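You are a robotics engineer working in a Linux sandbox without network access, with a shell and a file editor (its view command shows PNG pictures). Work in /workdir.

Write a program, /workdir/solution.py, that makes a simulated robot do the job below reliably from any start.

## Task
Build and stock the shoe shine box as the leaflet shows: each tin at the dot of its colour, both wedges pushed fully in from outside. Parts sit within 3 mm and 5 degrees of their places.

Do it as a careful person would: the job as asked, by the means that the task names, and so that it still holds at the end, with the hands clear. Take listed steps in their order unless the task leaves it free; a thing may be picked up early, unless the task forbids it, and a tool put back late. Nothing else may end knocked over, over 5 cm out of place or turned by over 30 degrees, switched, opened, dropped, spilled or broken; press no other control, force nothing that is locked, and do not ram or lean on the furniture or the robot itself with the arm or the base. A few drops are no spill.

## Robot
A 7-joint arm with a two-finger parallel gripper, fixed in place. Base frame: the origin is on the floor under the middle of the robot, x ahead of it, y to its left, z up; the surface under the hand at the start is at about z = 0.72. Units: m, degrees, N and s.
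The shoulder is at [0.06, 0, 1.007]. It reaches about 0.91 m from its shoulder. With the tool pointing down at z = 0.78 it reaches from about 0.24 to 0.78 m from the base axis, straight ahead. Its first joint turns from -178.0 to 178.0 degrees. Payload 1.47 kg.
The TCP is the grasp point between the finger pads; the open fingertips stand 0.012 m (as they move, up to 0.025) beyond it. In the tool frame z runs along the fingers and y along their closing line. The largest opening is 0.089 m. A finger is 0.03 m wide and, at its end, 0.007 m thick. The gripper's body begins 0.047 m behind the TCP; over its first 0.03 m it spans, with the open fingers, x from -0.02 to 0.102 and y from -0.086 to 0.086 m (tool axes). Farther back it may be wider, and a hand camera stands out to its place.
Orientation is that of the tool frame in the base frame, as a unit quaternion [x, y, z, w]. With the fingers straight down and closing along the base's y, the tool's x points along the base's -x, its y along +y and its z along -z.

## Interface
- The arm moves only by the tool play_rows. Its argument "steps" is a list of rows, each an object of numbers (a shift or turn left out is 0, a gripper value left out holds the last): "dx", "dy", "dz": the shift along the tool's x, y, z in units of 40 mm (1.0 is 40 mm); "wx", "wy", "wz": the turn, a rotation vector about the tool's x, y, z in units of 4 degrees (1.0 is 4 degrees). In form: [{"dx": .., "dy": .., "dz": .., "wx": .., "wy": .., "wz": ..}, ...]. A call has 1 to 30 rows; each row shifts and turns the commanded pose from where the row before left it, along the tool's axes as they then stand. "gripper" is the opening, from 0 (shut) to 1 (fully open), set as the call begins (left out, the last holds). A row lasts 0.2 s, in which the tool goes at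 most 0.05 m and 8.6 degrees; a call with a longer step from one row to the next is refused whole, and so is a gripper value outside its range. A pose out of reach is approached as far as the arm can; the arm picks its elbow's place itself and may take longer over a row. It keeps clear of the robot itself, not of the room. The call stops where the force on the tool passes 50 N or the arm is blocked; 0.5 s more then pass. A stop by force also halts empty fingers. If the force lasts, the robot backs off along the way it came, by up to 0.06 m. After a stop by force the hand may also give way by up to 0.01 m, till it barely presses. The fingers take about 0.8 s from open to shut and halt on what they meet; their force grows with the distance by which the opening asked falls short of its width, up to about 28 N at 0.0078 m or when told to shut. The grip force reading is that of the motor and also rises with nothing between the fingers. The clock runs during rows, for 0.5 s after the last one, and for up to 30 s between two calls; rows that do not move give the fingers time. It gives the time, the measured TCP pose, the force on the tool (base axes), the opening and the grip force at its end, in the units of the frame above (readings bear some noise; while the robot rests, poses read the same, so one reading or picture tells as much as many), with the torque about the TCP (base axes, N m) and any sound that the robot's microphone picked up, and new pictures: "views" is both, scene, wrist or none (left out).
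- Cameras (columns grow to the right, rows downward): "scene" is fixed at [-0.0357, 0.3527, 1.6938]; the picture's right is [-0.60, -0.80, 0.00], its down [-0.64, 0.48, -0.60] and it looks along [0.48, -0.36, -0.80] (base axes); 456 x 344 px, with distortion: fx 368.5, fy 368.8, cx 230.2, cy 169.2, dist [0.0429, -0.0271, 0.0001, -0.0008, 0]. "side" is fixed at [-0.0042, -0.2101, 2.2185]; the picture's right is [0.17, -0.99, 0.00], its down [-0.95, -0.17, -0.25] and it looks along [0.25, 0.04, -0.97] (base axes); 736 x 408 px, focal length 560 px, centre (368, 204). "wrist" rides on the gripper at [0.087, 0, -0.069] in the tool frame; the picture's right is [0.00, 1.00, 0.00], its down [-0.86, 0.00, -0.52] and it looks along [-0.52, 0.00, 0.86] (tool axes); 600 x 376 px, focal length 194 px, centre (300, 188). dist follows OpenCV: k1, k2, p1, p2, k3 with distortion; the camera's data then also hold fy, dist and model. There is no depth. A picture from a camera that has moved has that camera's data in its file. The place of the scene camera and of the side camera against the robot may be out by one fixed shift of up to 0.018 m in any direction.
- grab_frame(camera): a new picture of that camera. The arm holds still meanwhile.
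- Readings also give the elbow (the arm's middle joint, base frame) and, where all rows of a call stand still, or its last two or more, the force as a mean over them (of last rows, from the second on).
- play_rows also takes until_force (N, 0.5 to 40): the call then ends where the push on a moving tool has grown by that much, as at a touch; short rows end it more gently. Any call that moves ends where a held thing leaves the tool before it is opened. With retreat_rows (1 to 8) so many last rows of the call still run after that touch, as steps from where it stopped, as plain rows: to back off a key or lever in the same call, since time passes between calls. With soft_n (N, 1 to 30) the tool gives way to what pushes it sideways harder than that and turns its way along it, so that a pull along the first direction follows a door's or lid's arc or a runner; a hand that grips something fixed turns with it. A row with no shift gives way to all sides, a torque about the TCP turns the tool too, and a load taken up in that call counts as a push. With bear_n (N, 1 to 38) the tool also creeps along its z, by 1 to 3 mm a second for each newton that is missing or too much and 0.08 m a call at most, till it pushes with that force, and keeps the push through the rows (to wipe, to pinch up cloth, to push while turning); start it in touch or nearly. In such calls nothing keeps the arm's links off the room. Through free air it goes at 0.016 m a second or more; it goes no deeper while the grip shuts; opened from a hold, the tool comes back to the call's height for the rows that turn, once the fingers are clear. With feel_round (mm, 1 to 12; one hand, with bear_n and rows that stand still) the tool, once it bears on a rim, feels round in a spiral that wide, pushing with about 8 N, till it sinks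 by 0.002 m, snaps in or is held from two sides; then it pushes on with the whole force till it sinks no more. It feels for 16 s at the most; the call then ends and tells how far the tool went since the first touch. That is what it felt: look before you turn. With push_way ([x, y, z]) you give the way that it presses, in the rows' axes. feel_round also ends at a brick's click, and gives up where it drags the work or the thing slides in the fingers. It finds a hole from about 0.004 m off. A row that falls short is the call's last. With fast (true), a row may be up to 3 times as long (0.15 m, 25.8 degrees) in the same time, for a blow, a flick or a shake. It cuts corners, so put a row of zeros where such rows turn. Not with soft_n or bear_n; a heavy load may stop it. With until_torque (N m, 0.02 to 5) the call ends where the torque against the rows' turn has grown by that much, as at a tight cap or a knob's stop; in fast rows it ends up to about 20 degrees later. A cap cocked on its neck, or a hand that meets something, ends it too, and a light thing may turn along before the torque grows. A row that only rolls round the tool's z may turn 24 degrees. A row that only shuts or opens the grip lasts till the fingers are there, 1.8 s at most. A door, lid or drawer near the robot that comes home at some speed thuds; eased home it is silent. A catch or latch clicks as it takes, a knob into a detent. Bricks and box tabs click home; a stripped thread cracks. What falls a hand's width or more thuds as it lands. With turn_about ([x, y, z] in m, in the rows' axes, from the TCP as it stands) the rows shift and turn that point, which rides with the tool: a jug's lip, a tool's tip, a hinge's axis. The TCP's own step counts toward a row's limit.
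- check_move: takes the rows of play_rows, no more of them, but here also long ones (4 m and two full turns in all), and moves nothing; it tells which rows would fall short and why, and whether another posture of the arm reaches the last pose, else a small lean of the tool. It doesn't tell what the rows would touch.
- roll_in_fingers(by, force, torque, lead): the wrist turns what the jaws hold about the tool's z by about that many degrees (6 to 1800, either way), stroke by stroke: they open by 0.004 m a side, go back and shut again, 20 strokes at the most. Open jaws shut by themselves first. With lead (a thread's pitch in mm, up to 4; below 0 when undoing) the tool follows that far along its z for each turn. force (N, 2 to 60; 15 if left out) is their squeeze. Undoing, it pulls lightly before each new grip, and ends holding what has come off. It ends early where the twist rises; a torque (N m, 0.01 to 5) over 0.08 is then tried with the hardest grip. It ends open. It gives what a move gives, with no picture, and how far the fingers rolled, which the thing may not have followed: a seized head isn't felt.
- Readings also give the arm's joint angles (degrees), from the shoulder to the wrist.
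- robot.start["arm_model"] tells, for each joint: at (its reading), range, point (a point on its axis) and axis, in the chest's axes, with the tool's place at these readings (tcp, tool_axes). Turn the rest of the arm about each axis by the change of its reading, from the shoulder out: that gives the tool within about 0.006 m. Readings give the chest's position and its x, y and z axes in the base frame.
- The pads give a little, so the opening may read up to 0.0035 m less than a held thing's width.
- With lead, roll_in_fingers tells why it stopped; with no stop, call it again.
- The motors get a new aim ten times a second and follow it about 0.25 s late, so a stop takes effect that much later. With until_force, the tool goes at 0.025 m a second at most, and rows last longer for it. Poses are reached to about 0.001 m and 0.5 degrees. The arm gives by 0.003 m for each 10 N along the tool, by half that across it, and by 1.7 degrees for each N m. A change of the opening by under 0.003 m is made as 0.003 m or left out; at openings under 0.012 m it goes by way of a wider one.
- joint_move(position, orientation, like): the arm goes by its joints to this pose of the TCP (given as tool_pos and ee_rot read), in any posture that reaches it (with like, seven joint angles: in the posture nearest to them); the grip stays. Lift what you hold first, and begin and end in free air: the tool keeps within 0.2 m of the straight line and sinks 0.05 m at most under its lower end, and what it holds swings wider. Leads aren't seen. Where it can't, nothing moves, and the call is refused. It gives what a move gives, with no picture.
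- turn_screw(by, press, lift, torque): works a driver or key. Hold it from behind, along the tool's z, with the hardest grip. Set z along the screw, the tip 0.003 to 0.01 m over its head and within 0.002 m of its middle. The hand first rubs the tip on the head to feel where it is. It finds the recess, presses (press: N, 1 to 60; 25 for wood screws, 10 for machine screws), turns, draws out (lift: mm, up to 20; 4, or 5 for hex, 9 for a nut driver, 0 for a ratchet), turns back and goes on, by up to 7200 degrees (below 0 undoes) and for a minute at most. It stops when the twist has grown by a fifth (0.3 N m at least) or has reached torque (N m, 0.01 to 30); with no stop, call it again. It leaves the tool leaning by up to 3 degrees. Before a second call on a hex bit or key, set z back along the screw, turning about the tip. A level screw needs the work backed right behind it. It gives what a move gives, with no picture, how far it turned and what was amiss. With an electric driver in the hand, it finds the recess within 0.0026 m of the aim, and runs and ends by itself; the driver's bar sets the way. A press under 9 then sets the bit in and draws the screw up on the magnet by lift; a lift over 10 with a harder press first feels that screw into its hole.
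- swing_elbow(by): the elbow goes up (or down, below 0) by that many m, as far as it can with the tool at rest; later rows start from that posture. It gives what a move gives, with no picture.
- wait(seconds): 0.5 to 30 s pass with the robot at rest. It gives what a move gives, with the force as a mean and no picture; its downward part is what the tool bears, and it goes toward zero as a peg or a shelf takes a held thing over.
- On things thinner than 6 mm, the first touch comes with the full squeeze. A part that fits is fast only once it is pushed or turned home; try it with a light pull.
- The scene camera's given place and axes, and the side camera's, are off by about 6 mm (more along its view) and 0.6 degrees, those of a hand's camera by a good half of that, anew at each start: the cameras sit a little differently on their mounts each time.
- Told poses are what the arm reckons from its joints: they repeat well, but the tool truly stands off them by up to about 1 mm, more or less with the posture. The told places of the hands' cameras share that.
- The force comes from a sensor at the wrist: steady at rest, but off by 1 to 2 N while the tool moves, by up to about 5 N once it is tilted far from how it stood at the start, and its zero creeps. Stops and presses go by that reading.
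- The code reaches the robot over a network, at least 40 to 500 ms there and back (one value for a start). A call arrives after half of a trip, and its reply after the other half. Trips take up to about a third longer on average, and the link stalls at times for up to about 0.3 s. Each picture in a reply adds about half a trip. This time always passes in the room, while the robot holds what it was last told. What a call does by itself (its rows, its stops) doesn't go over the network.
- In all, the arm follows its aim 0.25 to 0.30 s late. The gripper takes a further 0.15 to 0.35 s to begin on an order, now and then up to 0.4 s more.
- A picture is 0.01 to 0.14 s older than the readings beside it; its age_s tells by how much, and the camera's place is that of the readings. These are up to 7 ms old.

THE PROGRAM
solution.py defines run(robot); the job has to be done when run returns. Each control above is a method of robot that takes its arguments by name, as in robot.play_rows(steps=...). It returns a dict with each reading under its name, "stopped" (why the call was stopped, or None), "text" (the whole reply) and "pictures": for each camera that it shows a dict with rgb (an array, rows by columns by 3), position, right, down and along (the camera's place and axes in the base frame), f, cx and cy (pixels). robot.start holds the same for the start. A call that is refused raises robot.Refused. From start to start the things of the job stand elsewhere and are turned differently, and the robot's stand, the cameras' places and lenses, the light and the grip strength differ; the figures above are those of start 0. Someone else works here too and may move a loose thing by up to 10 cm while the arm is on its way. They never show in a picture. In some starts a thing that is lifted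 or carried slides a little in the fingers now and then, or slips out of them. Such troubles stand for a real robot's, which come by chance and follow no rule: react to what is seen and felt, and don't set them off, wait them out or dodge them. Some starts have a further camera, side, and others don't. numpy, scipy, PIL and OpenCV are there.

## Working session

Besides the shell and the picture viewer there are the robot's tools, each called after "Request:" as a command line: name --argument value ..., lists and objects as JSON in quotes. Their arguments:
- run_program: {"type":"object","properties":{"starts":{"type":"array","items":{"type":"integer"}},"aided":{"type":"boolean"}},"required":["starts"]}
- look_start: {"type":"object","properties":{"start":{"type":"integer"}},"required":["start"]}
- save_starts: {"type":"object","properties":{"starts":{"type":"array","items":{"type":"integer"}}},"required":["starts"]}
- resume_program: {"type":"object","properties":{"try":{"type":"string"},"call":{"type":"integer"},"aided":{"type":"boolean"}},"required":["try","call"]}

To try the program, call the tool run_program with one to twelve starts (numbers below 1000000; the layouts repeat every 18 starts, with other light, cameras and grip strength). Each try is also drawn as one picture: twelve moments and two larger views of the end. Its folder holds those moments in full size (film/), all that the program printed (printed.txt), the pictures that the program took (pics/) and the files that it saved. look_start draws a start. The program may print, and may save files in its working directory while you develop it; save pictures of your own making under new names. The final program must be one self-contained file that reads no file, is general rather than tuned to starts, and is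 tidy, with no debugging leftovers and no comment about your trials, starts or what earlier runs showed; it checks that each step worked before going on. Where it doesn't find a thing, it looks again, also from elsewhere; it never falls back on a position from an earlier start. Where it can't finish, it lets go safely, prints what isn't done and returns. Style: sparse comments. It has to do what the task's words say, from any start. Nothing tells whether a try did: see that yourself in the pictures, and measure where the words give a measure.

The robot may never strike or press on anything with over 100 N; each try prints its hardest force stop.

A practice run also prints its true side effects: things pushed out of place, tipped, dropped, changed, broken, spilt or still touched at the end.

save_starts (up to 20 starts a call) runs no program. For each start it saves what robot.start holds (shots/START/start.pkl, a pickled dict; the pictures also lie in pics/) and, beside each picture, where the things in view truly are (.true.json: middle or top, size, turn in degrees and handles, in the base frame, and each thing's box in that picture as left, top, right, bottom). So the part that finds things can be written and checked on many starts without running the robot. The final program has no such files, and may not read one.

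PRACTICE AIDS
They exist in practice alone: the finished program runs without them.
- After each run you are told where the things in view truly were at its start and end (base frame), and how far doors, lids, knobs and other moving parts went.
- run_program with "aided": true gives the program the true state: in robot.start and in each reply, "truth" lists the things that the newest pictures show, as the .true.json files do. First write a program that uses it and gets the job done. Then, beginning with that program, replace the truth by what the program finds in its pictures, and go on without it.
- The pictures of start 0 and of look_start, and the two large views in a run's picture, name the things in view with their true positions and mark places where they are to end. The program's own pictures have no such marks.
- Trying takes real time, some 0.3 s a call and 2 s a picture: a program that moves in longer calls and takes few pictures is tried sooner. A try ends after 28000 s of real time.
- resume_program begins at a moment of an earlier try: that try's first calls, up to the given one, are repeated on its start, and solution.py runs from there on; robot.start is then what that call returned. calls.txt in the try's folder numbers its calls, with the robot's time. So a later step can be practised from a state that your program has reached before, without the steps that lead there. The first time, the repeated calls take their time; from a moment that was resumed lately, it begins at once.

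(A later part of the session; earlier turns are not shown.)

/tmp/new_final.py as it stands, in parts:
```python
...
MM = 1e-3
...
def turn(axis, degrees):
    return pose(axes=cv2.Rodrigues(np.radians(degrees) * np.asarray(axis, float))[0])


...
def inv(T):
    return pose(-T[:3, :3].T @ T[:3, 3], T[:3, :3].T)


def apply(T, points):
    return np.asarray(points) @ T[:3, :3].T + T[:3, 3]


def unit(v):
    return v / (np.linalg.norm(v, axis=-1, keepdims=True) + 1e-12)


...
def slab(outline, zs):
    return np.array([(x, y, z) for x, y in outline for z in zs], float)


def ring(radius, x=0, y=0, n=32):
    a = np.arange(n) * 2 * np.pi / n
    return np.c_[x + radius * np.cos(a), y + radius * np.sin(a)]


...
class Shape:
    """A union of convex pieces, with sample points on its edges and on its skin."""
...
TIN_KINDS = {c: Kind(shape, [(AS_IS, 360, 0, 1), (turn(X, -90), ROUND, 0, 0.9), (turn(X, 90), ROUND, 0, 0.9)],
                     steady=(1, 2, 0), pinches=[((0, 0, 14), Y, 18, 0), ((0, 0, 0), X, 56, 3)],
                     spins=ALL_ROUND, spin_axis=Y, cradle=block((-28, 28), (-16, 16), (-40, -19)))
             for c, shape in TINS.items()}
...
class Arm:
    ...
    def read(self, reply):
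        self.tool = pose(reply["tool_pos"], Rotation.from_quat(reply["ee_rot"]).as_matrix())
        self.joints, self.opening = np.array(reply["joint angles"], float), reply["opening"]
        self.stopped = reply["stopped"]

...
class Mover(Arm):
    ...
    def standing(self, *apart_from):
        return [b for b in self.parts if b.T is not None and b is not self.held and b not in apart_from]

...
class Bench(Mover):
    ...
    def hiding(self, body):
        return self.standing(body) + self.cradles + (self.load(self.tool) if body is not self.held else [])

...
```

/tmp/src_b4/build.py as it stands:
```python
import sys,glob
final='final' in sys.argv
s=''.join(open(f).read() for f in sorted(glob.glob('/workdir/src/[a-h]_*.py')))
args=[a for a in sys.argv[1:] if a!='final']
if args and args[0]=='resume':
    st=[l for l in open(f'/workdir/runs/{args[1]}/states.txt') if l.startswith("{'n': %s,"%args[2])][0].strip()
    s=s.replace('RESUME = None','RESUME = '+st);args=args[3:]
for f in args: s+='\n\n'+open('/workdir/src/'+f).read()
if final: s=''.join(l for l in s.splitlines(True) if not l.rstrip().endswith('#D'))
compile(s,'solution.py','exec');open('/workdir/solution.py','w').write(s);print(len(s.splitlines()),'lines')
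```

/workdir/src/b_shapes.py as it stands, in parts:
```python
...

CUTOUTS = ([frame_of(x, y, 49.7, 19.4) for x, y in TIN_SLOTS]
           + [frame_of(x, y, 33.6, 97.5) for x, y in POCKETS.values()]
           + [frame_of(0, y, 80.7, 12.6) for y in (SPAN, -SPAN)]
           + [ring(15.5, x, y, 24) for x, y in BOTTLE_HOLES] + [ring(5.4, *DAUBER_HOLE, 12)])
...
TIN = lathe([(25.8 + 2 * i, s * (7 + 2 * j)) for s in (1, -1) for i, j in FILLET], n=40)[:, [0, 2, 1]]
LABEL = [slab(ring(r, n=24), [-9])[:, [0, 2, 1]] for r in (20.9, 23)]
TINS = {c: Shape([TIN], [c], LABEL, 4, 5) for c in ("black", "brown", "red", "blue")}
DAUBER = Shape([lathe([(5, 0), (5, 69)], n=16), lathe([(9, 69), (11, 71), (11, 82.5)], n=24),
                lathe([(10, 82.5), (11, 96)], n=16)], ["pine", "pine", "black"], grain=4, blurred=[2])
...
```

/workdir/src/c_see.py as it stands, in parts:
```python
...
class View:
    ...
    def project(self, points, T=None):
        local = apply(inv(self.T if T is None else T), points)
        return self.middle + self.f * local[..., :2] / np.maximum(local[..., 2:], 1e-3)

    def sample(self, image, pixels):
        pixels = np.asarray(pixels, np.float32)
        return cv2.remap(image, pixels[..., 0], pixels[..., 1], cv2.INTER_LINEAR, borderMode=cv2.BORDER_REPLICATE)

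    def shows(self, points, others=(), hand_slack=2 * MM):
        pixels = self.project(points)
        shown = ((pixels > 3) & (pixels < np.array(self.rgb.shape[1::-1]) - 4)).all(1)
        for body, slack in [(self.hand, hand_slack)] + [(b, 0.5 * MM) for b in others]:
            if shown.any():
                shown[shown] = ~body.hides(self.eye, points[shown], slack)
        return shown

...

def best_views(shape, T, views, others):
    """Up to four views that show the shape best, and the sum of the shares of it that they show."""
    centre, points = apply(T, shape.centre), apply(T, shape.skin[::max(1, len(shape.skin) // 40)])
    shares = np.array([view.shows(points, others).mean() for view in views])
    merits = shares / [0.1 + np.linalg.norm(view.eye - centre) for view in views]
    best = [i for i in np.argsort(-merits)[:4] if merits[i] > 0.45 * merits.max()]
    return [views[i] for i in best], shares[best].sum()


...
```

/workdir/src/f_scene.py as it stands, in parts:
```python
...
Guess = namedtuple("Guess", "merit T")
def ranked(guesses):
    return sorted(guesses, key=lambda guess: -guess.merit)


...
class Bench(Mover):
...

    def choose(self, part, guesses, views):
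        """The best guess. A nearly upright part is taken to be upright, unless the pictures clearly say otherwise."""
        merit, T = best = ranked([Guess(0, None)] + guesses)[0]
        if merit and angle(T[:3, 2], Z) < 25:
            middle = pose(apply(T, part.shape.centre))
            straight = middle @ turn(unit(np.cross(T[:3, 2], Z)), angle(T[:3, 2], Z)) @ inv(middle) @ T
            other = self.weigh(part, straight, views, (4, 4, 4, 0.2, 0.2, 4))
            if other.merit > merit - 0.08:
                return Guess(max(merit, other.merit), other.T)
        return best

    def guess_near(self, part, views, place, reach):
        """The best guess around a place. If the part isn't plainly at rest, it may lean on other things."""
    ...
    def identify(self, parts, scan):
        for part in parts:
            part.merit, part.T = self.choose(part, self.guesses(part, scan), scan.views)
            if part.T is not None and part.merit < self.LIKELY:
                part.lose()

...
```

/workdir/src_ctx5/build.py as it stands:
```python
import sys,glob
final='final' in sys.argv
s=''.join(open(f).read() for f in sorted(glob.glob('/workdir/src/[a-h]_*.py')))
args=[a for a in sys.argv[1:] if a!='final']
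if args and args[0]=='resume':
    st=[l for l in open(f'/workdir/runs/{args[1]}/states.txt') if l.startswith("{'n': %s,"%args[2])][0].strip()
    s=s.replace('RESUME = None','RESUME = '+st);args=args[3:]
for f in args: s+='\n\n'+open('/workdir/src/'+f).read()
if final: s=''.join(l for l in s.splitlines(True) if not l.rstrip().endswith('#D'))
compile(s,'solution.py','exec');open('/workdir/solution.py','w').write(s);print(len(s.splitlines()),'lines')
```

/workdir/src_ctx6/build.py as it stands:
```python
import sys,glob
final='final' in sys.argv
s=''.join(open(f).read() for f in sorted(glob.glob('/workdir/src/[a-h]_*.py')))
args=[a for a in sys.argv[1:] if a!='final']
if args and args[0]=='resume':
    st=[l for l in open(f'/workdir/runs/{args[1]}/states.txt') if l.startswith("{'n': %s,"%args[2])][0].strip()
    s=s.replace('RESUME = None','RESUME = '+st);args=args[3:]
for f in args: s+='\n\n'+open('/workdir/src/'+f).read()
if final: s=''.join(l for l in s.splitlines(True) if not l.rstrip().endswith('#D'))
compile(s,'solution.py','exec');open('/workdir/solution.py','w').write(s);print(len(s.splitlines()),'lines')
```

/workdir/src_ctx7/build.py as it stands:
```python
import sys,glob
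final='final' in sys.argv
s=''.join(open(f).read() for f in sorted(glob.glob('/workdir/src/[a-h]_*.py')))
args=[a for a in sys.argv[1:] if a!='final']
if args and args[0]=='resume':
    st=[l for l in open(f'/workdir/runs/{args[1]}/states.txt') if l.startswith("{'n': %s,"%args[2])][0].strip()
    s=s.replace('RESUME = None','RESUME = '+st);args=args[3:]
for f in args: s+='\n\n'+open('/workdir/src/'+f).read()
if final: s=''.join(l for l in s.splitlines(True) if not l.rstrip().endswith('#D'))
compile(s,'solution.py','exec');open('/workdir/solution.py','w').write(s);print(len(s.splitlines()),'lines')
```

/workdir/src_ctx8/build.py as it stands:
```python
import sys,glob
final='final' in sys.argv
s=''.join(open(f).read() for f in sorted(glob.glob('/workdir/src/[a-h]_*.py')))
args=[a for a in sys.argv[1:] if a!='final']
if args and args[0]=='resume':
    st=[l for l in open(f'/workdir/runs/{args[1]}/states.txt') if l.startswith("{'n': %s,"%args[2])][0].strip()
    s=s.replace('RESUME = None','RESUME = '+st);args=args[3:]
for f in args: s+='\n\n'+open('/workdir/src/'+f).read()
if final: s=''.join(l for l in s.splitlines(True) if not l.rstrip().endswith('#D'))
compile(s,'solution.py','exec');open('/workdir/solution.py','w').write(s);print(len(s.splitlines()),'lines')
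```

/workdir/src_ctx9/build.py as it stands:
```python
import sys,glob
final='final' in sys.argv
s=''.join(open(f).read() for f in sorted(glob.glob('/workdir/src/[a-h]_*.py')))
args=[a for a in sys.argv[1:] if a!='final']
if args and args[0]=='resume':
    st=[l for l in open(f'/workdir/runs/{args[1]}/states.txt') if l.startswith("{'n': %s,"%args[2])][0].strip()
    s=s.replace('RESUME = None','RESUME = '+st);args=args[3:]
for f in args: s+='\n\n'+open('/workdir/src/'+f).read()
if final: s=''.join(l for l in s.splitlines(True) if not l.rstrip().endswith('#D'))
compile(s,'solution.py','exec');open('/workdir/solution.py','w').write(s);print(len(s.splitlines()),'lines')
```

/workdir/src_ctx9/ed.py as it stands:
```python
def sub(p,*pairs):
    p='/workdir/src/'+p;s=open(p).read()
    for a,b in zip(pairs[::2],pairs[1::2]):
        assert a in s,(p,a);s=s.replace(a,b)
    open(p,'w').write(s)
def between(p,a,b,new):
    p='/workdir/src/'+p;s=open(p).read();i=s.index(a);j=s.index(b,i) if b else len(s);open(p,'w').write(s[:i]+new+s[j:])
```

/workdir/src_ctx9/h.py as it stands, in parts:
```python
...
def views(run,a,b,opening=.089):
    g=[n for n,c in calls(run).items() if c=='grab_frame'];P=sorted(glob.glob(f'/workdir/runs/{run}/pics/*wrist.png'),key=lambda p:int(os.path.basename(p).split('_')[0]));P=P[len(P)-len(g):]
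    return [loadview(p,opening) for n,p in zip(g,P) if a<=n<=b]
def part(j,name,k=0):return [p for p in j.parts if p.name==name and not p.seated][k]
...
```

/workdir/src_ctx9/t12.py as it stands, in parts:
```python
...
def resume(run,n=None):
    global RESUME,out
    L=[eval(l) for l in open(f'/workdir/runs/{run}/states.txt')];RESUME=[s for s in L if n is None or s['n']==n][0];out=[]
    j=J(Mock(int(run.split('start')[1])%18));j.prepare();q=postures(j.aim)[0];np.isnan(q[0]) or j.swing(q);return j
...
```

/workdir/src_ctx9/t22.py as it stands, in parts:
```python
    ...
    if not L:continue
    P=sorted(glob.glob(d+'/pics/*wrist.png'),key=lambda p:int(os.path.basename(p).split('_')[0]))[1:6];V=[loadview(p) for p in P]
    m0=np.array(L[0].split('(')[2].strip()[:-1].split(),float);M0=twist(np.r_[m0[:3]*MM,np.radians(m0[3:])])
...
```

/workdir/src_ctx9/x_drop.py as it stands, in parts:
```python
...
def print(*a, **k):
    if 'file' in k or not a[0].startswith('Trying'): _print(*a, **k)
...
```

View /workdir/v/m.png

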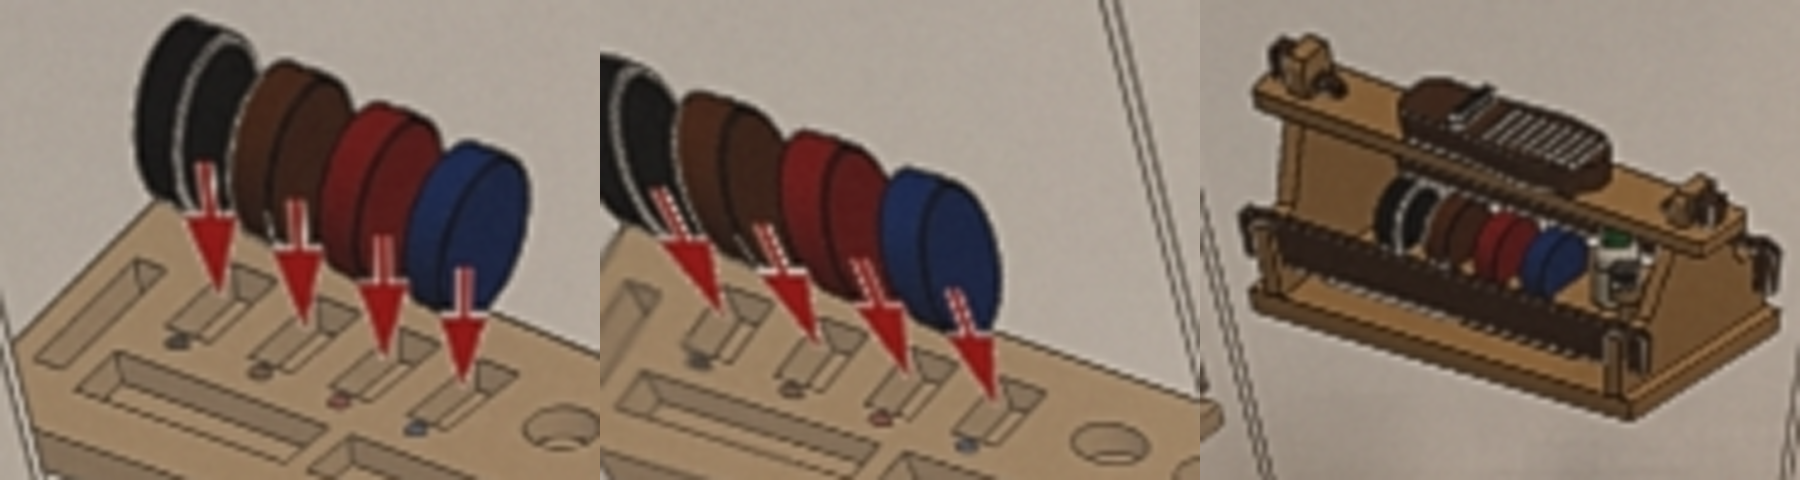

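```bash
cd /workdir && export OMP_NUM_THREADS=1 OPENBLAS_NUM_THREADS=1 && python - <<'E'
exec(open('/workdir/src/ed.py').read())
sub('b_shapes.py','''LABEL = [slab(ring(r, n=24), [-9])[:, [0, 2, 1]] for r in (20.9, 23)]
TINS = {c: Shape([TIN], [c], LABEL, 4, 5) for c in ("black", "brown", "red", "blue")}
''','''TINS = {c: Shape([TIN], [c], label_rings((20.9, 23)), 4, 5) for c in ("black", "brown", "red", "blue")}
''','''

CUTOUTS = ''','''

def label_rings(radii):
    return np.array([slab(ring(r, n=24), [-9])[:, [0, 2, 1]] for r in radii])


CUTOUTS = ''')
sub('c_see.py','''def best_views(''','''def label_votes(T, views, others):
    """How many points on the front of a tin at T show the label's pale ring, less those that show none."""
    rings, votes = apply(T, MM * label_rings(range(18, 26))), 0
    for view in views:
        if unit(T[:3, 3] - view.eye) @ T[:3, 1] > 0.3:
            green = np.log(view.sample(view.linear, view.project(rings))[..., 1] + 0.01)
            ridge = green[2:-1].max(0) - np.maximum(green[:3].min(0), green[-2:].min(0))
            RIDGES.append(ridge[view.shows(rings[4], others)])  #D
            votes += np.clip(ridge[view.shows(rings[4], others)] / 0.15 - 1, -1, 1).sum()
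    return votes


RIDGES = []  #D
def best_views(''')
E
cat > src/t30.py <<'E'
# label side votes on survey pictures
exec(open('/workdir/src/h.py').read())
log=lambda *a,**k:None
for d in sorted(sum([glob.glob(f'/workdir/runs/{p}*') for p in sys.argv[1:]],[])):
    run=os.path.basename(d);n=eval(open(d+'/states.txt').readline())['n'];j=resume(run,n);V=views(run,0,n)[:15];o=[]
    for p in j.parts:
        if 'tin' in p.name and p.T is not None:
            T=p.T if (inv(j.frame)@p.T)[1,1]>0 else p.T@turn(Z,180);r=[]
            for t in (T,T@turn(Z,180)):
                RIDGES.clear();v=label_votes(t,V,j.hiding(p));a=np.concatenate(RIDGES+[[]]);r.append('%4.0f(%3d %.2f)'%(v,len(a),np.median(a) if len(a) else 0))
            o.append(p.name[:3]+' '+' '.join(r))
    print(run[-3:],' | '.join(o),flush=True)
E
timeout 550 python src/t30.py 019 021 022
```

```text
100 blu   27( 35 1.85)    0(  0 0.00) | red   62( 74 1.44)    0(  0 0.00) | bro   21( 42 0.73)    0(  0 0.00) | bla   42( 57 1.14)    0(  0 0.00)
101 blu   29( 30 1.93)    0(  0 0.00) | red  -20( 62 0.00)    0(  0 0.00) | bro   20( 28 1.53)    0(  0 0.00) | bla   -7( 49 0.00)    0(  0 0.00)
102 blu   23( 23 2.32)    0(  0 0.00) | red   67( 69 2.36)    0(  0 0.00) | bro   21( 21 2.46)    0(  0 0.00) | bla   47( 51 2.14)    0(  0 0.00)
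105 blu   24( 40 1.15)    0(  0 0.00) | red   65( 75 1.31)    0(  0 0.00) | bro   19( 21 2.15)    0(  0 0.00) | bla   36( 36 1.54)    0(  0 0.00)
106 blu   20( 20 2.29)    0(  0 0.00) | red   54( 54 2.24)    0(  0 0.00) | bro   19( 21 2.30)    0(  0 0.00) | bla   33( 35 2.07)    0(  0 0.00)
107 blu   22( 40 1.02)    0(  0 0.00) | red   64( 90 1.15)    0(  0 0.00) | bro   19( 21 2.02)    0(  0 0.00) | bla   42( 50 1.50)    0(  0 0.00)
t94 blu   19( 19 2.49)    0(  0 0.00) | red   53( 53 2.93)    0(  0 0.00) | bro   21( 21 2.64)    0(  0 0.00) | bla   34( 38 2.75)    0(  0 0.00)
t98 blu   19( 19 2.20)    0(  0 0.00) | red   67( 69 1.69)    0(  0 0.00) | bro   17( 20 2.27)    0(  0 0.00) | bla   42( 50 1.24)    0(  0 0.00)
108 blu   33( 41 1.43)    0(  0 0.00) | red   67( 74 1.06)    0(  0 0.00) | bro   29( 33 1.45)    0(  0 0.00) | bla   42( 50 1.01)    0(  0 0.00)
110 blu   26( 27 2.23)    0(  0 0.00) | red   68( 72 1.68)    0(  0 0.00) | bro   22( 27 2.16)    0(  0 0.00) | bla   51( 60 1.38)    0(  0 0.00)
122 blu   35( 35 2.40)    0(  0 0.00) | red   66( 68 2.76)    0(  0 0.00) | bro   29( 29 2.54)    0(  0 0.00) | bla   45( 49 2.43)    0(  0 0.00)
123 blu   19( 19 2.52)    0(  0 0.00) | red   51( 53 2.88)    0(  0 0.00) | bro   21( 21 2.57)    0(  0 0.00) | bla   34( 38 2.72)    0(  0 0.00)
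124 blu   34( 50 0.76)    0(  0 0.00) | red   61( 82 0.92)    0(  0 0.00) | bro   29( 41 0.87)    0(  0 0.00) | bla   36( 55 0.91)    0(  0 0.00)
125 blu   27( 40 1.66)    0(  0 0.00) | red   58( 74 1.95)    0(  0 0.00) | bro   19( 21 2.37)    0(  0 0.00) | bla   34( 36 2.24)    0(  0 0.00)
129 blu   19( 19 2.16)    0(  0 0.00) | red   63( 65 1.67)    0(  0 0.00) | bro   16( 20 2.18)    0(  0 0.00) | bla   44( 53 1.51)    0(  0 0.00)
t98 blu   19( 19 2.13)    0(  0 0.00) | red   66( 68 1.53)    0(  0 0.00) | bro   17( 21 2.18)    0(  0 0.00) | bla   43( 51 1.48)    0(  0 0.00)
130 blu   24( 31 1.41)    0(  0 0.00) | red   62( 73 0.90)    0(  0 0.00) | bro   17( 21 1.46)    0(  0 0.00) | bla   38( 59 0.59)    0(  0 0.00)
132 blu   17( 23 2.25)    0(  0 0.00) | red   45( 64 2.09)    0(  0 0.00) | bro   19( 21 2.26)    0(  0 0.00) | bla   33( 54 1.76)    0(  0 0.00)
133 blu   23( 49 0.55)    0(  0 0.00) | red   53( 87 0.67)    0(  0 0.00) | bro   17( 21 1.45)    0(  0 0.00) | bla   38( 60 0.73)    0(  0 0.00)
134 blu   31( 31 2.06)    0(  0 0.00) | red   62( 65 1.27)    0(  0 0.00) | bro   20( 23 2.21)    0(  0 0.00) | bla   47( 54 1.32)    0(  0 0.00)
135 blu   30( 31 2.09)    0(  0 0.00) | red   66( 67 1.97)    0(  0 0.00) | bro   25( 27 2.27)    0(  0 0.00) | bla   44( 48 1.80)    0(  0 0.00)
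136 blu   26( 29 2.24)    0(  0 0.00) | red   65( 74 1.85)    0(  0 0.00) | bro   20( 21 2.38)    0(  0 0.00) | bla   48( 59 1.56)    0(  0 0.00)
137 blu   18( 19 2.03)    0(  0 0.00) | red   51( 52 1.62)    0(  0 0.00) | bro   13( 19 1.94)    0(  0 0.00) | bla   34( 39 1.57)    0(  0 0.00)
141 blu   22( 24 1.98)    0(  0 0.00) | red   68( 71 1.57)    0(  0 0.00) | bro   19( 21 1.97)    0(  0 0.00) | bla   51( 55 1.29)    0(  0 0.00)
```

```bash
cd /workdir && export OMP_NUM_THREADS=1 OPENBLAS_NUM_THREADS=1 && python - <<'E'
exec(open('/workdir/src/ed.py').read())
between('c_see.py','def label_votes(','def best_views(','''def label_votes(T, views, others):
    """How many points on the front of a tin at T show the label's pale ring; those that show none count against it."""
    rings, votes = apply(T, MM * label_rings(range(18, 26))), 0
    for view in views:
        if unit(T[:3, 3] - view.eye) @ T[:3, 1] > 0.3:
            green = np.log(view.sample(view.linear, view.project(rings))[..., 1] + 0.01)
            ridge = green[2:-1].max(0) - np.maximum(green[:3].min(0), green[-2:].min(0))
            votes += np.where(ridge > 0.4, 1, -0.2)[view.shows(rings[4], others)].sum()
    return votes


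''')
sub('f_scene.py','''    def choose(self, part, guesses, views):
        """The best guess. A nearly upright part is taken to be upright, unless the pictures clearly say otherwise."""
        merit, T = best = ranked([Guess(0, None)] + guesses)[0]
''','''    def choose(self, part, guesses, views):
        """The best guess. A nearly upright part is taken to be upright, unless the pictures clearly say otherwise."""
        merit, T = ranked([Guess(0, None)] + guesses)[0]
        if merit and part.kind in TIN_KINDS.values():
            T = max(T, T @ turn(Z, 180), key=lambda T: label_votes(T, views, self.hiding(part)))
''','''        return best

    def guess_near''','''        return Guess(merit, T)

    def guess_near''')
E
cat > src/t30.py <<'E'
# label side: survey votes as identify() sees them, and votes on the seated tins
exec(open('/workdir/src/h.py').read())
log=lambda *a,**k:None
for d in sorted(sum([glob.glob(f'/workdir/runs/{p}*') for p in sys.argv[1:]],[])):
    run=os.path.basename(d);S=[eval(l) for l in open(d+'/states.txt')];n=S[0]['n'];j=resume(run,n);V=views(run,0,n)[:15];o=[]
    tins=[p for p in j.parts if 'tin' in p.name and p.T is not None];was=[int(np.sign((inv(j.frame)@p.T)[1,1])) for p in tins]
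    for k,p in enumerate(tins):
        T=p.T if was[k]>0 else p.T@turn(Z,180);others=[b for b in j.standing(p) if b not in tins[k:]]
        o.append('%4.0f %3.0f'%tuple(label_votes(t,V,others) for t in (T,T@turn(Z,180))))
    a=[s['n'] for s in S if all(s['seats'][:4])][0];b=[s['n'] for s in S if all(s['seats'][:10])][0]
    j=resume(run,a);V=views(run,a,b);o.append('  seated')
    for k,p in enumerate(p for p in j.parts if 'tin' in p.name):
        T=p.T if was[k]>0 else p.T@turn(Z,180)
        o.append('%+d: %4.0f %4.0f'%(was[k],*(label_votes(t,V,j.hiding(p)) for t in (T,T@turn(Z,180)))))
    print(run[-3:],' | '.join(o),flush=True);del V
E
timeout 550 python src/t30.py 019_start101 021_start12 022; grep -E "found|sought" runs/019_start101/log.txt | head
```

```text
101   27   0 |    5   0 |   17   0 |   10   0 |   seated | +1:  146  -18 | +1:  111  -19 | +1:  148  -12 | -1:   29  -31
122   34   0 |   66   0 |   28   0 |   46   0 |   seated | +1:  161  -22 | +1:  138  -26 | +1:  132  -15 | +1:  139  -10
123   19   0 |   53   0 |   20   0 |   35   0 |   seated | +1:  107  -15 | +1:  103  -15 | +1:  147   -9 | +1:  159   -7
124   33   0 |   66   0 |   28   0 |   34   0 |   seated | +1:  129  -31 | -1:   56  -34 | +1:  156  -12 | +1:  158  -10
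125   26   0 |   58   0 |   19   0 |   34   0 |   seated | +1:   83  -25 | +1:  109  -15 | +1:  131   -6 | +1:  148   -5
129   18   0 |   64   0 |   15   0 |   45   0 |   seated | +1:  231  -15 | -1:   59  -43 | +1:  203   -6 | +1:  175   -7
130   25   0 |   57   0 |   16   0 |   34   0 |   seated | +1:  122  -45 | -1:  152  -40 | -1:  111  -40 | -1:   65  -28
132   16   0 |   51   0 |   18   0 |   38   0 |   seated | +1:  171  -16 | +1:  123  -15 | -1:   43  -50 | +1:  155   -7
133   21   0 |   50   0 |   16   0 |   36   0 |   seated | +1:   47  -25 | +1:   75  -25 | +1:   96  -18 | -1:   16  -25
134   29   0 |   54   0 |   19   0 |   47   0 |   seated | +1:  169  -18 | +1:  146  -19 | +1:  185   -9 | +1:  172   -7
135   28   0 |   66   0 |   24   0 |   43   0 |   seated | +1:  165  -22 | +1:  110  -25 | +1:  141  -18 | +1:  129  -10
136   25   0 |   63   0 |   19   0 |   46   0 |   seated | +1:  125  -23 | +1:  120  -25 | +1:  128  -14 | +1:  116  -17
137   18   0 |   49   0 |   15   0 |   35   0 |   seated | +1:  324  -23 | +1:  295  -23 | +1:  302  -13 | +1:  252  -13
141   22   0 |   69   0 |   18   0 |   52   0 |   seated | +1:   68  -15 | +1:   92  -15 | +1:  138   -6 | +1:  152   -7
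found [0.65 0.68 0.59 0.54 0.46 0.67 0.71 0.48 0.61 0.53 0.7  0.61 0.58 0.48 0.58 0.53 0.45 0.55 0.51] ('black', 'brown', 'red', 'blue')
sought end panel 0.73 (87.6 -260.6 -21.9 0.1 0.2 0.0)
sought red brush 0.58 (-73.7 -579.3 -20.7 -7.2 2.0 97.8)
sought black brush 0.65 (22.1 -465.4 -13.0 92.2 3.6 0.8)
sought red tin 0.76 (44.4 394.2 7.4 -0.0 -0.0 0.1)
sought dauber 0.58 (126.5 -361.1 -22.8 -0.0 0.0 -1.6)
```

```bash
cd /workdir && cat > src/ends.py <<'E'
# last wrist pictures of tries: ends.py RUNPREFIX
import cv2,glob,sys,os,numpy as np
ims=[]
for d in sorted(glob.glob(f'/workdir/runs/{sys.argv[1]}*')):
    f=sorted(glob.glob(d+'/pics/*wrist.png'),key=lambda p:int(os.path.basename(p).split('_')[0]))[-1]
    i=cv2.resize(cv2.imread(f)[::-1,::-1][40:376,60:540],None,fx=.95,fy=.95,interpolation=cv2.INTER_AREA);cv2.putText(i,d.split('start')[-1],(5,20),0,.7,(0,255,255),2);ims.append(i)
while len(ims)%4:ims.append(ims[0]*0)
cv2.imwrite('/workdir/v/m.png',np.vstack([np.hstack(ims[i:i+4]) for i in range(0,len(ims),4)]))
E
python src/ends.py 023; python src/build.py final; awk 'length>120' solution.py
```

```text
1883 lines
```

View /workdir/v/m.png

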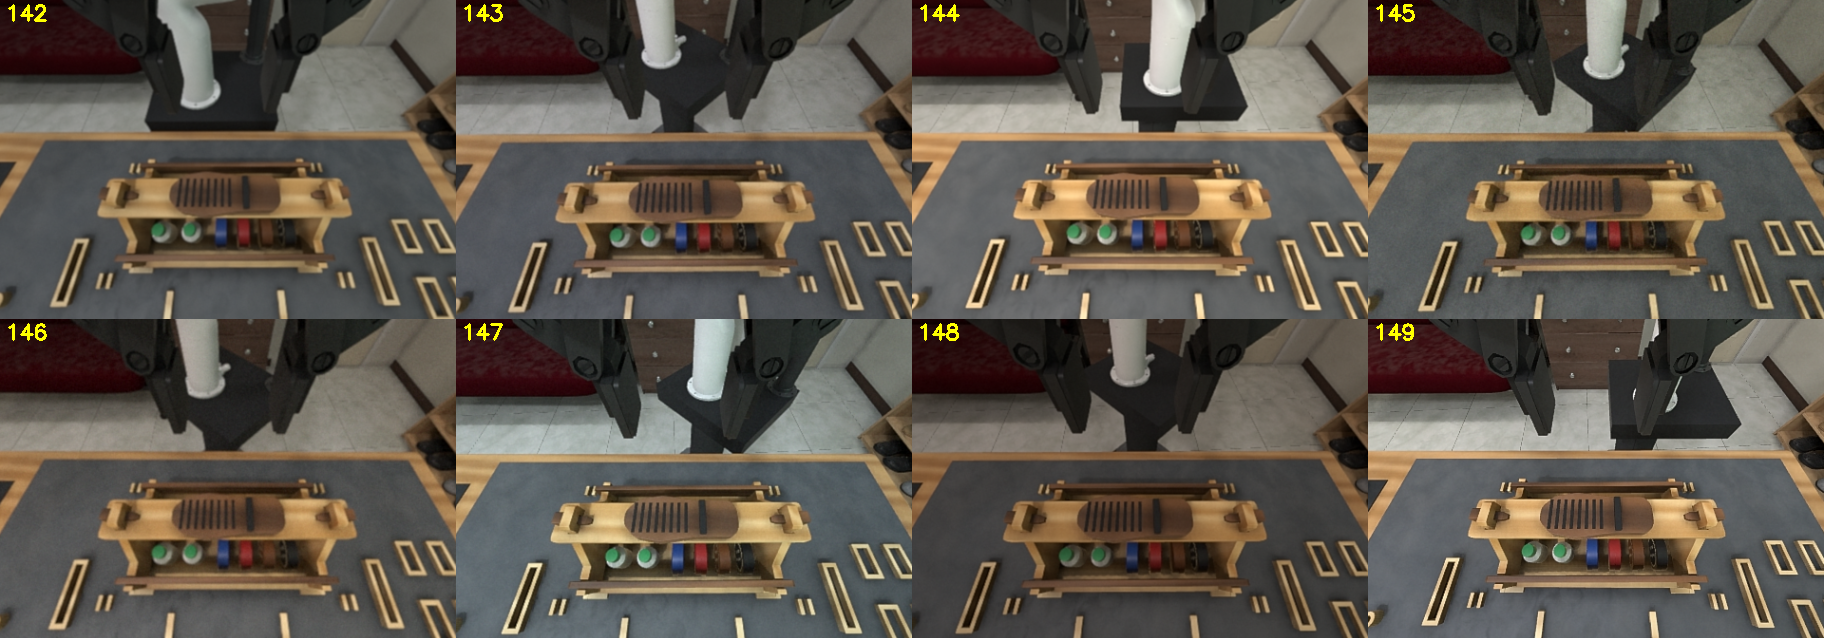

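Request:
run_program --starts '[150,151,152,153,154,155,156,157]'

```text
start 150: the program ran to its end; ended at 877 s after 534 calls; force stops 0; side effects: none; picture: runs/024_start150/film.png
truly, at the start (base frame, m): pine end panel middle [0.343, 0.541, 0.807], turned -45.0 degrees; dark side slat middle [0.325, 0.439, 0.748], turned 45.0 degrees; dark wedge middle [0.295, 0.309, 0.739], turned -44.0 degrees; black buffing brush middle [0.673, -0.09, 0.746], turned 180.0 degrees; white cream bottle middle [0.607, -0.027, 0.768], turned 33.0 degrees; pine end panel middle [0.711, 0.174, 0.807], turned -45.0 degrees; dark side slat middle [0.608, 0.156, 0.748], turned 45.0 degrees; dark wedge middle [0.747, 0.13, 0.739], turned -107.0 degrees; beige buffing brush middle [0.693, 0.007, 0.746], turned -41.0 degrees; white cream bottle middle [0.808, 0.01, 0.768], turned -21.0 degrees; black polish tin middle [0.254, 0.559, 0.757], turned -129.0 degrees; brown polish tin middle [0.318, 0.622, 0.757], turned -129.0 degrees; red polish tin middle [0.212, 0.601, 0.757], turned -129.0 degrees; blue polish tin middle [0.276, 0.665, 0.757], turned -129.0 degrees; round polish dauber middle [0.81, 0.131, 0.777], turned -45.0 degrees; pine top bar middle [0.567, 0.398, 0.748], turned -45.0 degrees
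truly, at the end (base frame, m): pine end panel middle [0.365, 0.391, 0.815], turned -45.0 degrees; dark side slat middle [0.412, 0.243, 0.792], turned -45.0 degrees; dark wedge middle [0.559, 0.196, 0.878], turned -45.0 degrees; black buffing brush middle [0.388, 0.32, 0.754], turned 135.0 degrees; white cream bottle middle [0.527, 0.281, 0.776], turned 65.0 degrees; pine end panel middle [0.56, 0.196, 0.815], turned -45.0 degrees; dark side slat middle [0.514, 0.344, 0.792], turned -45.0 degrees; dark wedge middle [0.366, 0.391, 0.878], turned 135.0 degrees; beige buffing brush middle [0.465, 0.243, 0.754], turned -45.0 degrees; white cream bottle middle [0.561, 0.247, 0.776], turned -50.0 degrees; black polish tin middle [0.412, 0.391, 0.765], turned -135.0 degrees; brown polish tin middle [0.438, 0.364, 0.765], turned -133.0 degrees; red polish tin middle [0.465, 0.339, 0.765], turned -133.0 degrees; blue polish tin middle [0.491, 0.312, 0.765], turned -135.0 degrees; round polish dauber middle [0.519, 0.195, 0.785], turned -91.0 degrees; pine top bar middle [0.463, 0.293, 0.867], turned -45.0 degrees
The box is built and stocked.

start 151: the program ran to its end; ended at 998 s after 525 calls; force stops 0; side effects: none; picture: runs/024_start151/film.png
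truly, at the start (base frame, m): pine end panel middle [0.307, 0.647, 0.807], turned -45.0 degrees; dark side slat middle [0.29, 0.545, 0.748], turned 45.0 degrees; dark wedge middle [0.195, 0.508, 0.739], turned -150.0 degrees; black buffing brush middle [0.663, -0.006, 0.746], turned -55.0 degrees; white cream bottle middle [0.592, 0.103, 0.768], turned -47.0 degrees; pine end panel middle [0.675, 0.28, 0.807], turned -45.0 degrees; dark side slat middle [0.573, 0.262, 0.748], turned 45.0 degrees; dark wedge middle [0.39, 0.268, 0.739], turned -46.0 degrees; beige buffing brush middle [0.672, 0.198, 0.746], turned -122.0 degrees; white cream bottle middle [0.775, 0.143, 0.768], turned -91.0 degrees; black polish tin middle [0.219, 0.665, 0.757], turned -128.0 degrees; brown polish tin middle [0.283, 0.728, 0.757], turned -128.0 degrees; red polish tin middle [0.176, 0.707, 0.757], turned -128.0 degrees; blue polish tin middle [0.24, 0.771, 0.757], turned -128.0 degrees; round polish dauber middle [0.774, 0.237, 0.777], turned -45.0 degrees; pine top bar middle [0.532, 0.504, 0.748], turned -45.0 degrees
truly, at the end (base frame, m): pine end panel middle [0.33, 0.498, 0.815], turned -45.0 degrees; dark side slat middle [0.377, 0.349, 0.792], turned 135.0 degrees; dark wedge middle [0.331, 0.497, 0.878], turned 135.0 degrees; black buffing brush middle [0.352, 0.428, 0.754], turned 135.0 degrees; white cream bottle middle [0.493, 0.387, 0.776], turned -17.0 degrees; pine end panel middle [0.525, 0.302, 0.815], turned -45.0 degrees; dark side slat middle [0.479, 0.451, 0.792], turned 135.0 degrees; dark wedge middle [0.525, 0.302, 0.878], turned -45.0 degrees; beige buffing brush middle [0.429, 0.35, 0.754], turned 135.0 degrees; white cream bottle middle [0.526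, 0.353, 0.776], turned -121.0 degrees; black polish tin middle [0.377, 0.496, 0.765], turned -134.0 degrees; brown polish tin middle [0.404, 0.47, 0.765], turned -135.0 degrees; red polish tin middle [0.431, 0.445, 0.765], turned -135.0 degrees; blue polish tin middle [0.456, 0.418, 0.765], turned -135.0 degrees; round polish dauber middle [0.483, 0.302, 0.785], turned -75.0 degrees; pine top bar middle [0.428, 0.4, 0.867], turned -45.0 degrees
The box is built and stocked.

start 152: the program ran to its end; ended at 911 s after 600 calls; force stops 0; side effects: none; picture: runs/024_start152/film.png
truly, at the start (base frame, m): pine end panel middle [0.307, 0.506, 0.807], turned -45.0 degrees; dark side slat middle [0.29, 0.403, 0.748], turned 45.0 degrees; dark wedge middle [0.136, 0.308, 0.739], turned 39.0 degrees; black buffing brush middle [0.608, -0.078, 0.746], turned -49.0 degrees; white cream bottle middle [0.574, 0.021, 0.768], turned -38.0 degrees; pine end panel middle [0.675, 0.138, 0.807], turned -45.0 degrees; dark side slat middle [0.573, 0.12, 0.748], turned 45.0 degrees; dark wedge middle [0.46, 0.067, 0.739], turned -30.0 degrees; beige buffing brush middle [0.709, -0.066, 0.746], turned -32.0 degrees; white cream bottle middle [0.805, 0.054, 0.768], turned -121.0 degrees; black polish tin middle [0.219, 0.523, 0.757], turned -128.0 degrees; brown polish tin middle [0.283, 0.587, 0.757], turned -128.0 degrees; red polish tin middle [0.177, 0.566, 0.757], turned -128.0 degrees; blue polish tin middle [0.24, 0.629, 0.757], turned -128.0 degrees; round polish dauber middle [0.774, 0.096, 0.777], turned -45.0 degrees; pine top bar middle [0.532, 0.362, 0.748], turned -45.0 degrees
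truly, at the end (base frame, m): pine end panel middle [0.331, 0.356, 0.815], turned -45.0 degrees; dark side slat middle [0.479, 0.31, 0.792], turned -45.0 degrees; dark wedge middle [0.332, 0.356, 0.878], turned 135.0 degrees; black buffing brush middle [0.353, 0.286, 0.754], turned -44.0 degrees; white cream bottle middle [0.493, 0.245, 0.776], turned -12.0 degrees; pine end panel middle [0.526, 0.161, 0.815], turned -45.0 degrees; dark side slat middle [0.377, 0.208, 0.792], turned -45.0 degrees; dark wedge middle [0.526, 0.161, 0.878], turned -45.0 degrees; beige buffing brush middle [0.43, 0.209, 0.754], turned -44.0 degrees; white cream bottle middle [0.526, 0.212, 0.776], turned -135.0 degrees; black polish tin middle [0.378, 0.355, 0.765], turned -134.0 degrees; brown polish tin middle [0.404, 0.329, 0.765], turned -134.0 degrees; red polish tin middle [0.43, 0.303, 0.765], turned -134.0 degrees; blue polish tin middle [0.457, 0.277, 0.765], turned -135.0 degrees; round polish dauber middle [0.484, 0.16, 0.785], turned 90.0 degrees; pine top bar middle [0.429, 0.258, 0.867], turned -45.0 degrees
Trying again: the fingers missed the black brush.
Trying again: the end panel does not sit in its place.
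The box is built and stocked.

start 153: the program ran to its end; ended at 1252 s after 716 calls; force stops 0; side effects: none; picture: runs/024_start153/film.png
truly, at the start (base frame, m): pine end panel middle [0.525, 0.29, 0.807], turned -90.0 degrees; dark side slat middle [0.44, 0.23, 0.748], turned 0.0 degrees; dark wedge middle [0.255, 0.326, 0.733], turned 170.0 degrees; black buffing brush middle [0.378, -0.303, 0.746], turned -92.0 degrees; white cream bottle middle [0.453, -0.281, 0.768], turned -103.0 degrees; pine end panel middle [0.525, -0.23, 0.807], turned -90.0 degrees; dark side slat middle [0.44, -0.17, 0.748], turned 0.0 degrees; dark wedge middle [0.315, -0.238, 0.739], turned -90.0 degrees; beige buffing brush middle [0.42, -0.417, 0.746], turned 144.0 degrees; white cream bottle middle [0.536, -0.41, 0.768], turned 123.0 degrees; black polish tin middle [0.475, 0.365, 0.757], turned -175.0 degrees; brown polish tin middle [0.565, 0.365, 0.757], turned -175.0 degrees; red polish tin middle [0.475, 0.425, 0.757], turned -175.0 degrees; blue polish tin middle [0.565, 0.425, 0.757], turned -175.0 degrees; round polish dauber middle [0.565, -0.33, 0.777], turned -90.0 degrees; pine top bar middle [0.582, 0.03, 0.748], turned -90.0 degrees
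truly, at the end (base frame, m): pine end panel middle [0.435, 0.168, 0.815], turned -90.0 degrees; dark side slat middle [0.507, 0.03, 0.792], turned 90.0 degrees; dark wedge middle [0.435, -0.106, 0.878], turned -90.0 degrees; black buffing brush middle [0.401, 0.102, 0.754], turned 90.0 degrees; white cream bottle middle [0.472, -0.025, 0.776], turned -99.0 degrees; pine end panel middle [0.435, -0.108, 0.815], turned -90.0 degrees; dark side slat middle [0.362, 0.03, 0.792], turned -90.0 degrees; dark wedge middle [0.435, 0.168, 0.878], turned 90.0 degrees; beige buffing brush middle [0.401, -0.006, 0.754], turned 90.0 degrees; white cream bottle middle [0.471, -0.073, 0.776], turned 107.0 degrees; black polish tin middle [0.468, 0.134, 0.765], turned -179.0 degrees; brown polish tin middle [0.467, 0.096, 0.765], turned -179.0 degrees; red polish tin middle [0.469, 0.06, 0.765], turned -179.0 degrees; blue polish tin middle [0.468, 0.023, 0.765], turned -179.0 degrees; round polish dauber middle [0.405, -0.079, 0.785], turned -74.0 degrees; pine top bar middle [0.435, 0.03, 0.867], turned -90.0 degrees
Trying again: the wedge is not where it was.
Trying again: the wedge slipped out of the fingers.
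Trying again: no grip gets the wedge to its place.
Trying again: no grip gets the wedge to its place.
The box is built and stocked.

start 154: the program ran to its end; ended at 1148 s after 564 calls; force stops 0; side effects: none; picture: runs/024_start154/film.png
truly, at the start (base frame, m): pine end panel middle [0.307, 0.576, 0.807], turned -45.0 degrees; dark side slat middle [0.29, 0.474, 0.748], turned 45.0 degrees; dark wedge middle [0.219, 0.347, 0.739], turned -113.0 degrees; black buffing brush middle [0.663, -0.06, 0.746], turned -131.0 degrees; white cream bottle middle [0.728, 0.146, 0.768], turned -137.0 degrees; pine end panel middle [0.675, 0.209, 0.807], turned -45.0 degrees; dark side slat middle [0.573, 0.191, 0.748], turned 45.0 degrees; dark wedge middle [0.577, 0.091, 0.739], turned -72.0 degrees; beige buffing brush middle [0.88, 0.089, 0.736], turned -130.0 degrees; white cream bottle middle [0.591, -0.01, 0.768], turned -16.0 degrees; black polish tin middle [0.219, 0.594, 0.757], turned -123.0 degrees; brown polish tin middle [0.283, 0.658, 0.757], turned -123.0 degrees; red polish tin middle [0.177, 0.636, 0.757], turned -123.0 degrees; blue polish tin middle [0.24, 0.7, 0.757], turned -123.0 degrees; round polish dauber middle [0.774, 0.166, 0.777], turned -45.0 degrees; pine top bar middle [0.532, 0.433, 0.748], turned -45.0 degrees
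truly, at the end (base frame, m): pine end panel middle [0.377, 0.461, 0.784], turned -43.0 degrees; dark side slat middle [0.29, 0.474, 0.748], turned 45.0 degrees; dark wedge middle [0.219, 0.347, 0.739], turned -113.0 degrees; black buffing brush middle [0.354, 0.356, 0.754], turned -45.0 degrees; white cream bottle middle [0.493, 0.316, 0.776], turned -124.0 degrees; pine end panel middle [0.675, 0.209, 0.807], turned -45.0 degrees; dark side slat middle [0.573, 0.191, 0.748], turned 45.0 degrees; dark wedge middle [0.577, 0.091, 0.739], turned -72.0 degrees; beige buffing brush middle [0.429, 0.279, 0.754], turned 135.0 degrees; white cream bottle middle [0.526, 0.283, 0.776], turned -31.0 degrees; black polish tin middle [0.379, 0.424, 0.766], turned 126.0 degrees; brown polish tin middle [0.404, 0.4, 0.765], turned -133.0 degrees; red polish tin middle [0.43, 0.374, 0.765], turned -133.0 degrees; blue polish tin middle [0.456, 0.348, 0.765], turned -135.0 degrees; round polish dauber middle [0.484, 0.231, 0.785], turned -73.0 degrees; pine top bar middle [0.533, 0.432, 0.748], turned -45.0 degrees
Trying again: no grip gets the beige brush to its place.
Trying again: the end panel slipped out of the fingers.
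Trying again: the hand met something on its way.
Trying again: the hand met something on its way.
Trying again: the hand met something on its way.
Trying again: the hand met something on its way.
Trying again: the hand met something on its way.
Trying again: the hand met something on its way.
Trying again: the hand met something on its way.
Trying again: the hand met something on its way.
Stopped: the hand met something on its way. Not done: end panel, end panel, slat, slat, top bar, wedge, wedge, footrest.

start 155: the program ran to its end; ended at 1151 s after 627 calls; force stops 0; side effects: none; picture: runs/024_start155/film.png
truly, at the start (base frame, m): pine end panel middle [0.525, 0.14, 0.807], turned -90.0 degrees; dark side slat middle [0.44, 0.08, 0.748], turned 0.0 degrees; dark wedge middle [0.255, 0.158, 0.733], turned 177.0 degrees; black buffing brush middle [0.462, -0.605, 0.736], turned 3.0 degrees; white cream bottle middle [0.557, -0.556, 0.768], turned -142.0 degrees; pine end panel middle [0.525, -0.38, 0.807], turned -90.0 degrees; dark side slat middle [0.44, -0.32, 0.748], turned 0.0 degrees; dark wedge middle [0.399, -0.39, 0.739], turned -57.0 degrees; beige buffing brush middle [0.373, -0.488, 0.746], turned -172.0 degrees; white cream bottle middle [0.549, -0.427, 0.768], turned -41.0 degrees; black polish tin middle [0.475, 0.215, 0.757], turned -173.0 degrees; brown polish tin middle [0.565, 0.215, 0.757], turned -173.0 degrees; red polish tin middle [0.475, 0.275, 0.757], turned -173.0 degrees; blue polish tin middle [0.565, 0.275, 0.757], turned -173.0 degrees; round polish dauber middle [0.565, -0.48, 0.777], turned -90.0 degrees; pine top bar middle [0.582, -0.12, 0.748], turned -90.0 degrees
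truly, at the end (base frame, m): pine end panel middle [0.435, 0.018, 0.815], turned -90.0 degrees; dark side slat middle [0.363, -0.12, 0.792], turned 90.0 degrees; dark wedge middle [0.435, -0.257, 0.878], turned -90.0 degrees; black buffing brush middle [0.401, -0.048, 0.754], turned 90.0 degrees; white cream bottle middle [0.47, -0.222, 0.776], turned 170.0 degrees; pine end panel middle [0.435, -0.258, 0.815], turned -90.0 degrees; dark side slat middle [0.507, -0.12, 0.792], turned -90.0 degrees; dark wedge middle [0.435, 0.017, 0.878], turned 90.0 degrees; beige buffing brush middle [0.401, -0.156, 0.754], turned 90.0 degrees; white cream bottle middle [0.472, -0.176, 0.776], turned 33.0 degrees; black polish tin middle [0.469, -0.016, 0.765], turned -179.0 degrees; brown polish tin middle [0.468, -0.053, 0.765], turned -179.0 degrees; red polish tin middle [0.469, -0.09, 0.765], turned -179.0 degrees; blue polish tin middle [0.469, -0.127, 0.765], turned -179.0 degrees; round polish dauber middle [0.405, -0.229, 0.785], turned -180.0 degrees; pine top bar middle [0.435, -0.12, 0.867], turned -90.0 degrees
Trying again: the footrest is not where it was.
The box is built and stocked.

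start 156: the program ran to its end; ended at 1163 s after 684 calls; force stops 0; side effects: none; picture: runs/024_start156/film.png
truly, at the start (base frame, m): pine end panel middle [0.343, 0.612, 0.807], turned -45.0 degrees; dark side slat middle [0.325, 0.509, 0.748], turned 45.0 degrees; dark wedge middle [0.131, 0.468, 0.739], turned -152.0 degrees; black buffing brush middle [0.749, 0.133, 0.746], turned 140.0 degrees; white cream bottle middle [0.772, -0.02, 0.737], turned 64.0 degrees; pine end panel middle [0.711, 0.244, 0.807], turned -45.0 degrees; dark side slat middle [0.608, 0.227, 0.748], turned 45.0 degrees; dark wedge middle [0.592, 0.093, 0.739], turned 73.0 degrees; beige buffing brush middle [0.439, 0.206, 0.746], turned 148.0 degrees; white cream bottle middle [0.847, 0.053, 0.735], turned 24.0 degrees; black polish tin middle [0.254, 0.629, 0.757], turned -115.0 degrees; brown polish tin middle [0.318, 0.693, 0.757], turned -115.0 degrees; red polish tin middle [0.212, 0.672, 0.757], turned -115.0 degrees; blue polish tin middle [0.275, 0.736, 0.757], turned -115.0 degrees; round polish dauber middle [0.81, 0.202, 0.777], turned -45.0 degrees; pine top bar middle [0.567, 0.468, 0.748], turned -45.0 degrees
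truly, at the end (base frame, m): pine end panel middle [0.365, 0.462, 0.815], turned -45.0 degrees; dark side slat middle [0.514, 0.415, 0.792], turned -45.0 degrees; dark wedge middle [0.365, 0.461, 0.878], turned 135.0 degrees; black buffing brush middle [0.389, 0.391, 0.754], turned -45.0 degrees; white cream bottle middle [0.561, 0.317, 0.776], turned -135.0 degrees; pine end panel middle [0.561, 0.267, 0.815], turned -45.0 degrees; dark side slat middle [0.412, 0.313, 0.792], turned -45.0 degrees; dark wedge middle [0.56, 0.267, 0.878], turned -45.0 degrees; beige buffing brush middle [0.464, 0.315, 0.754], turned 135.0 degrees; white cream bottle middle [0.527, 0.352, 0.776], turned -114.0 degrees; black polish tin middle [0.413, 0.462, 0.765], turned -135.0 degrees; brown polish tin middle [0.439, 0.435, 0.765], turned -135.0 degrees; red polish tin middle [0.465, 0.41, 0.765], turned -133.0 degrees; blue polish tin middle [0.491, 0.383, 0.765], turned -135.0 degrees; round polish dauber middle [0.519, 0.266, 0.785], turned 15.0 degrees; pine top bar middle [0.462, 0.364, 0.867], turned -45.0 degrees
Trying again: the black brush is not where it was.
Trying again: the beige brush slipped out of the fingers.
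Trying again: the bottle slipped out of the fingers.
Trying again: the end panel slipped out of the fingers.
The box is built and stocked.

start 157: the program ran to its end; ended at 939 s after 546 calls; force stops 0; side effects: none; picture: runs/024_start157/film.png
truly, at the start (base frame, m): pine end panel middle [0.525, 0.24, 0.807], turned -90.0 degrees; dark side slat middle [0.44, 0.18, 0.748], turned 0.0 degrees; dark wedge middle [0.277, 0.125, 0.739], turned 24.0 degrees; black buffing brush middle [0.31, -0.374, 0.746], turned 12.0 degrees; white cream bottle middle [0.441, -0.389, 0.768], turned -158.0 degrees; pine end panel middle [0.525, -0.28, 0.807], turned -90.0 degrees; dark side slat middle [0.44, -0.22, 0.748], turned 0.0 degrees; dark wedge middle [0.378, -0.312, 0.739], turned 158.0 degrees; beige buffing brush middle [0.305, -0.462, 0.746], turned -21.0 degrees; white cream bottle middle [0.365, -0.256, 0.768], turned 98.0 degrees; black polish tin middle [0.475, 0.315, 0.757], turned -169.0 degrees; brown polish tin middle [0.565, 0.315, 0.757], turned -169.0 degrees; red polish tin middle [0.475, 0.375, 0.757], turned -169.0 degrees; blue polish tin middle [0.565, 0.375, 0.757], turned -169.0 degrees; round polish dauber middle [0.565, -0.38, 0.777], turned -90.0 degrees; pine top bar middle [0.582, -0.02, 0.748], turned -90.0 degrees
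truly, at the end (base frame, m): pine end panel middle [0.435, 0.118, 0.815], turned -90.0 degrees; dark side slat middle [0.363, -0.02, 0.792], turned 90.0 degrees; dark wedge middle [0.435, 0.118, 0.878], turned 90.0 degrees; black buffing brush middle [0.401, 0.053, 0.754], turned 90.0 degrees; white cream bottle middle [0.472, -0.123, 0.776], turned -124.0 degrees; pine end panel middle [0.435, -0.158, 0.815], turned -90.0 degrees; dark side slat middle [0.508, -0.02, 0.792], turned -90.0 degrees; dark wedge middle [0.435, -0.157, 0.878], turned -90.0 degrees; beige buffing brush middle [0.401, -0.056, 0.754], turned -90.0 degrees; white cream bottle middle [0.471, -0.075, 0.776], turned 150.0 degrees; black polish tin middle [0.468, 0.084, 0.765], turned -179.0 degrees; brown polish tin middle [0.469, 0.047, 0.765], turned -179.0 degrees; red polish tin middle [0.469, 0.01, 0.765], turned -179.0 degrees; blue polish tin middle [0.469, -0.027, 0.765], turned -179.0 degrees; round polish dauber middle [0.405, -0.129, 0.785], turned -62.0 degrees; pine top bar middle [0.436, -0.02, 0.867], turned -90.0 degrees
Trying again: the bottle slipped out of the fingers.
The box is built and stocked.
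```

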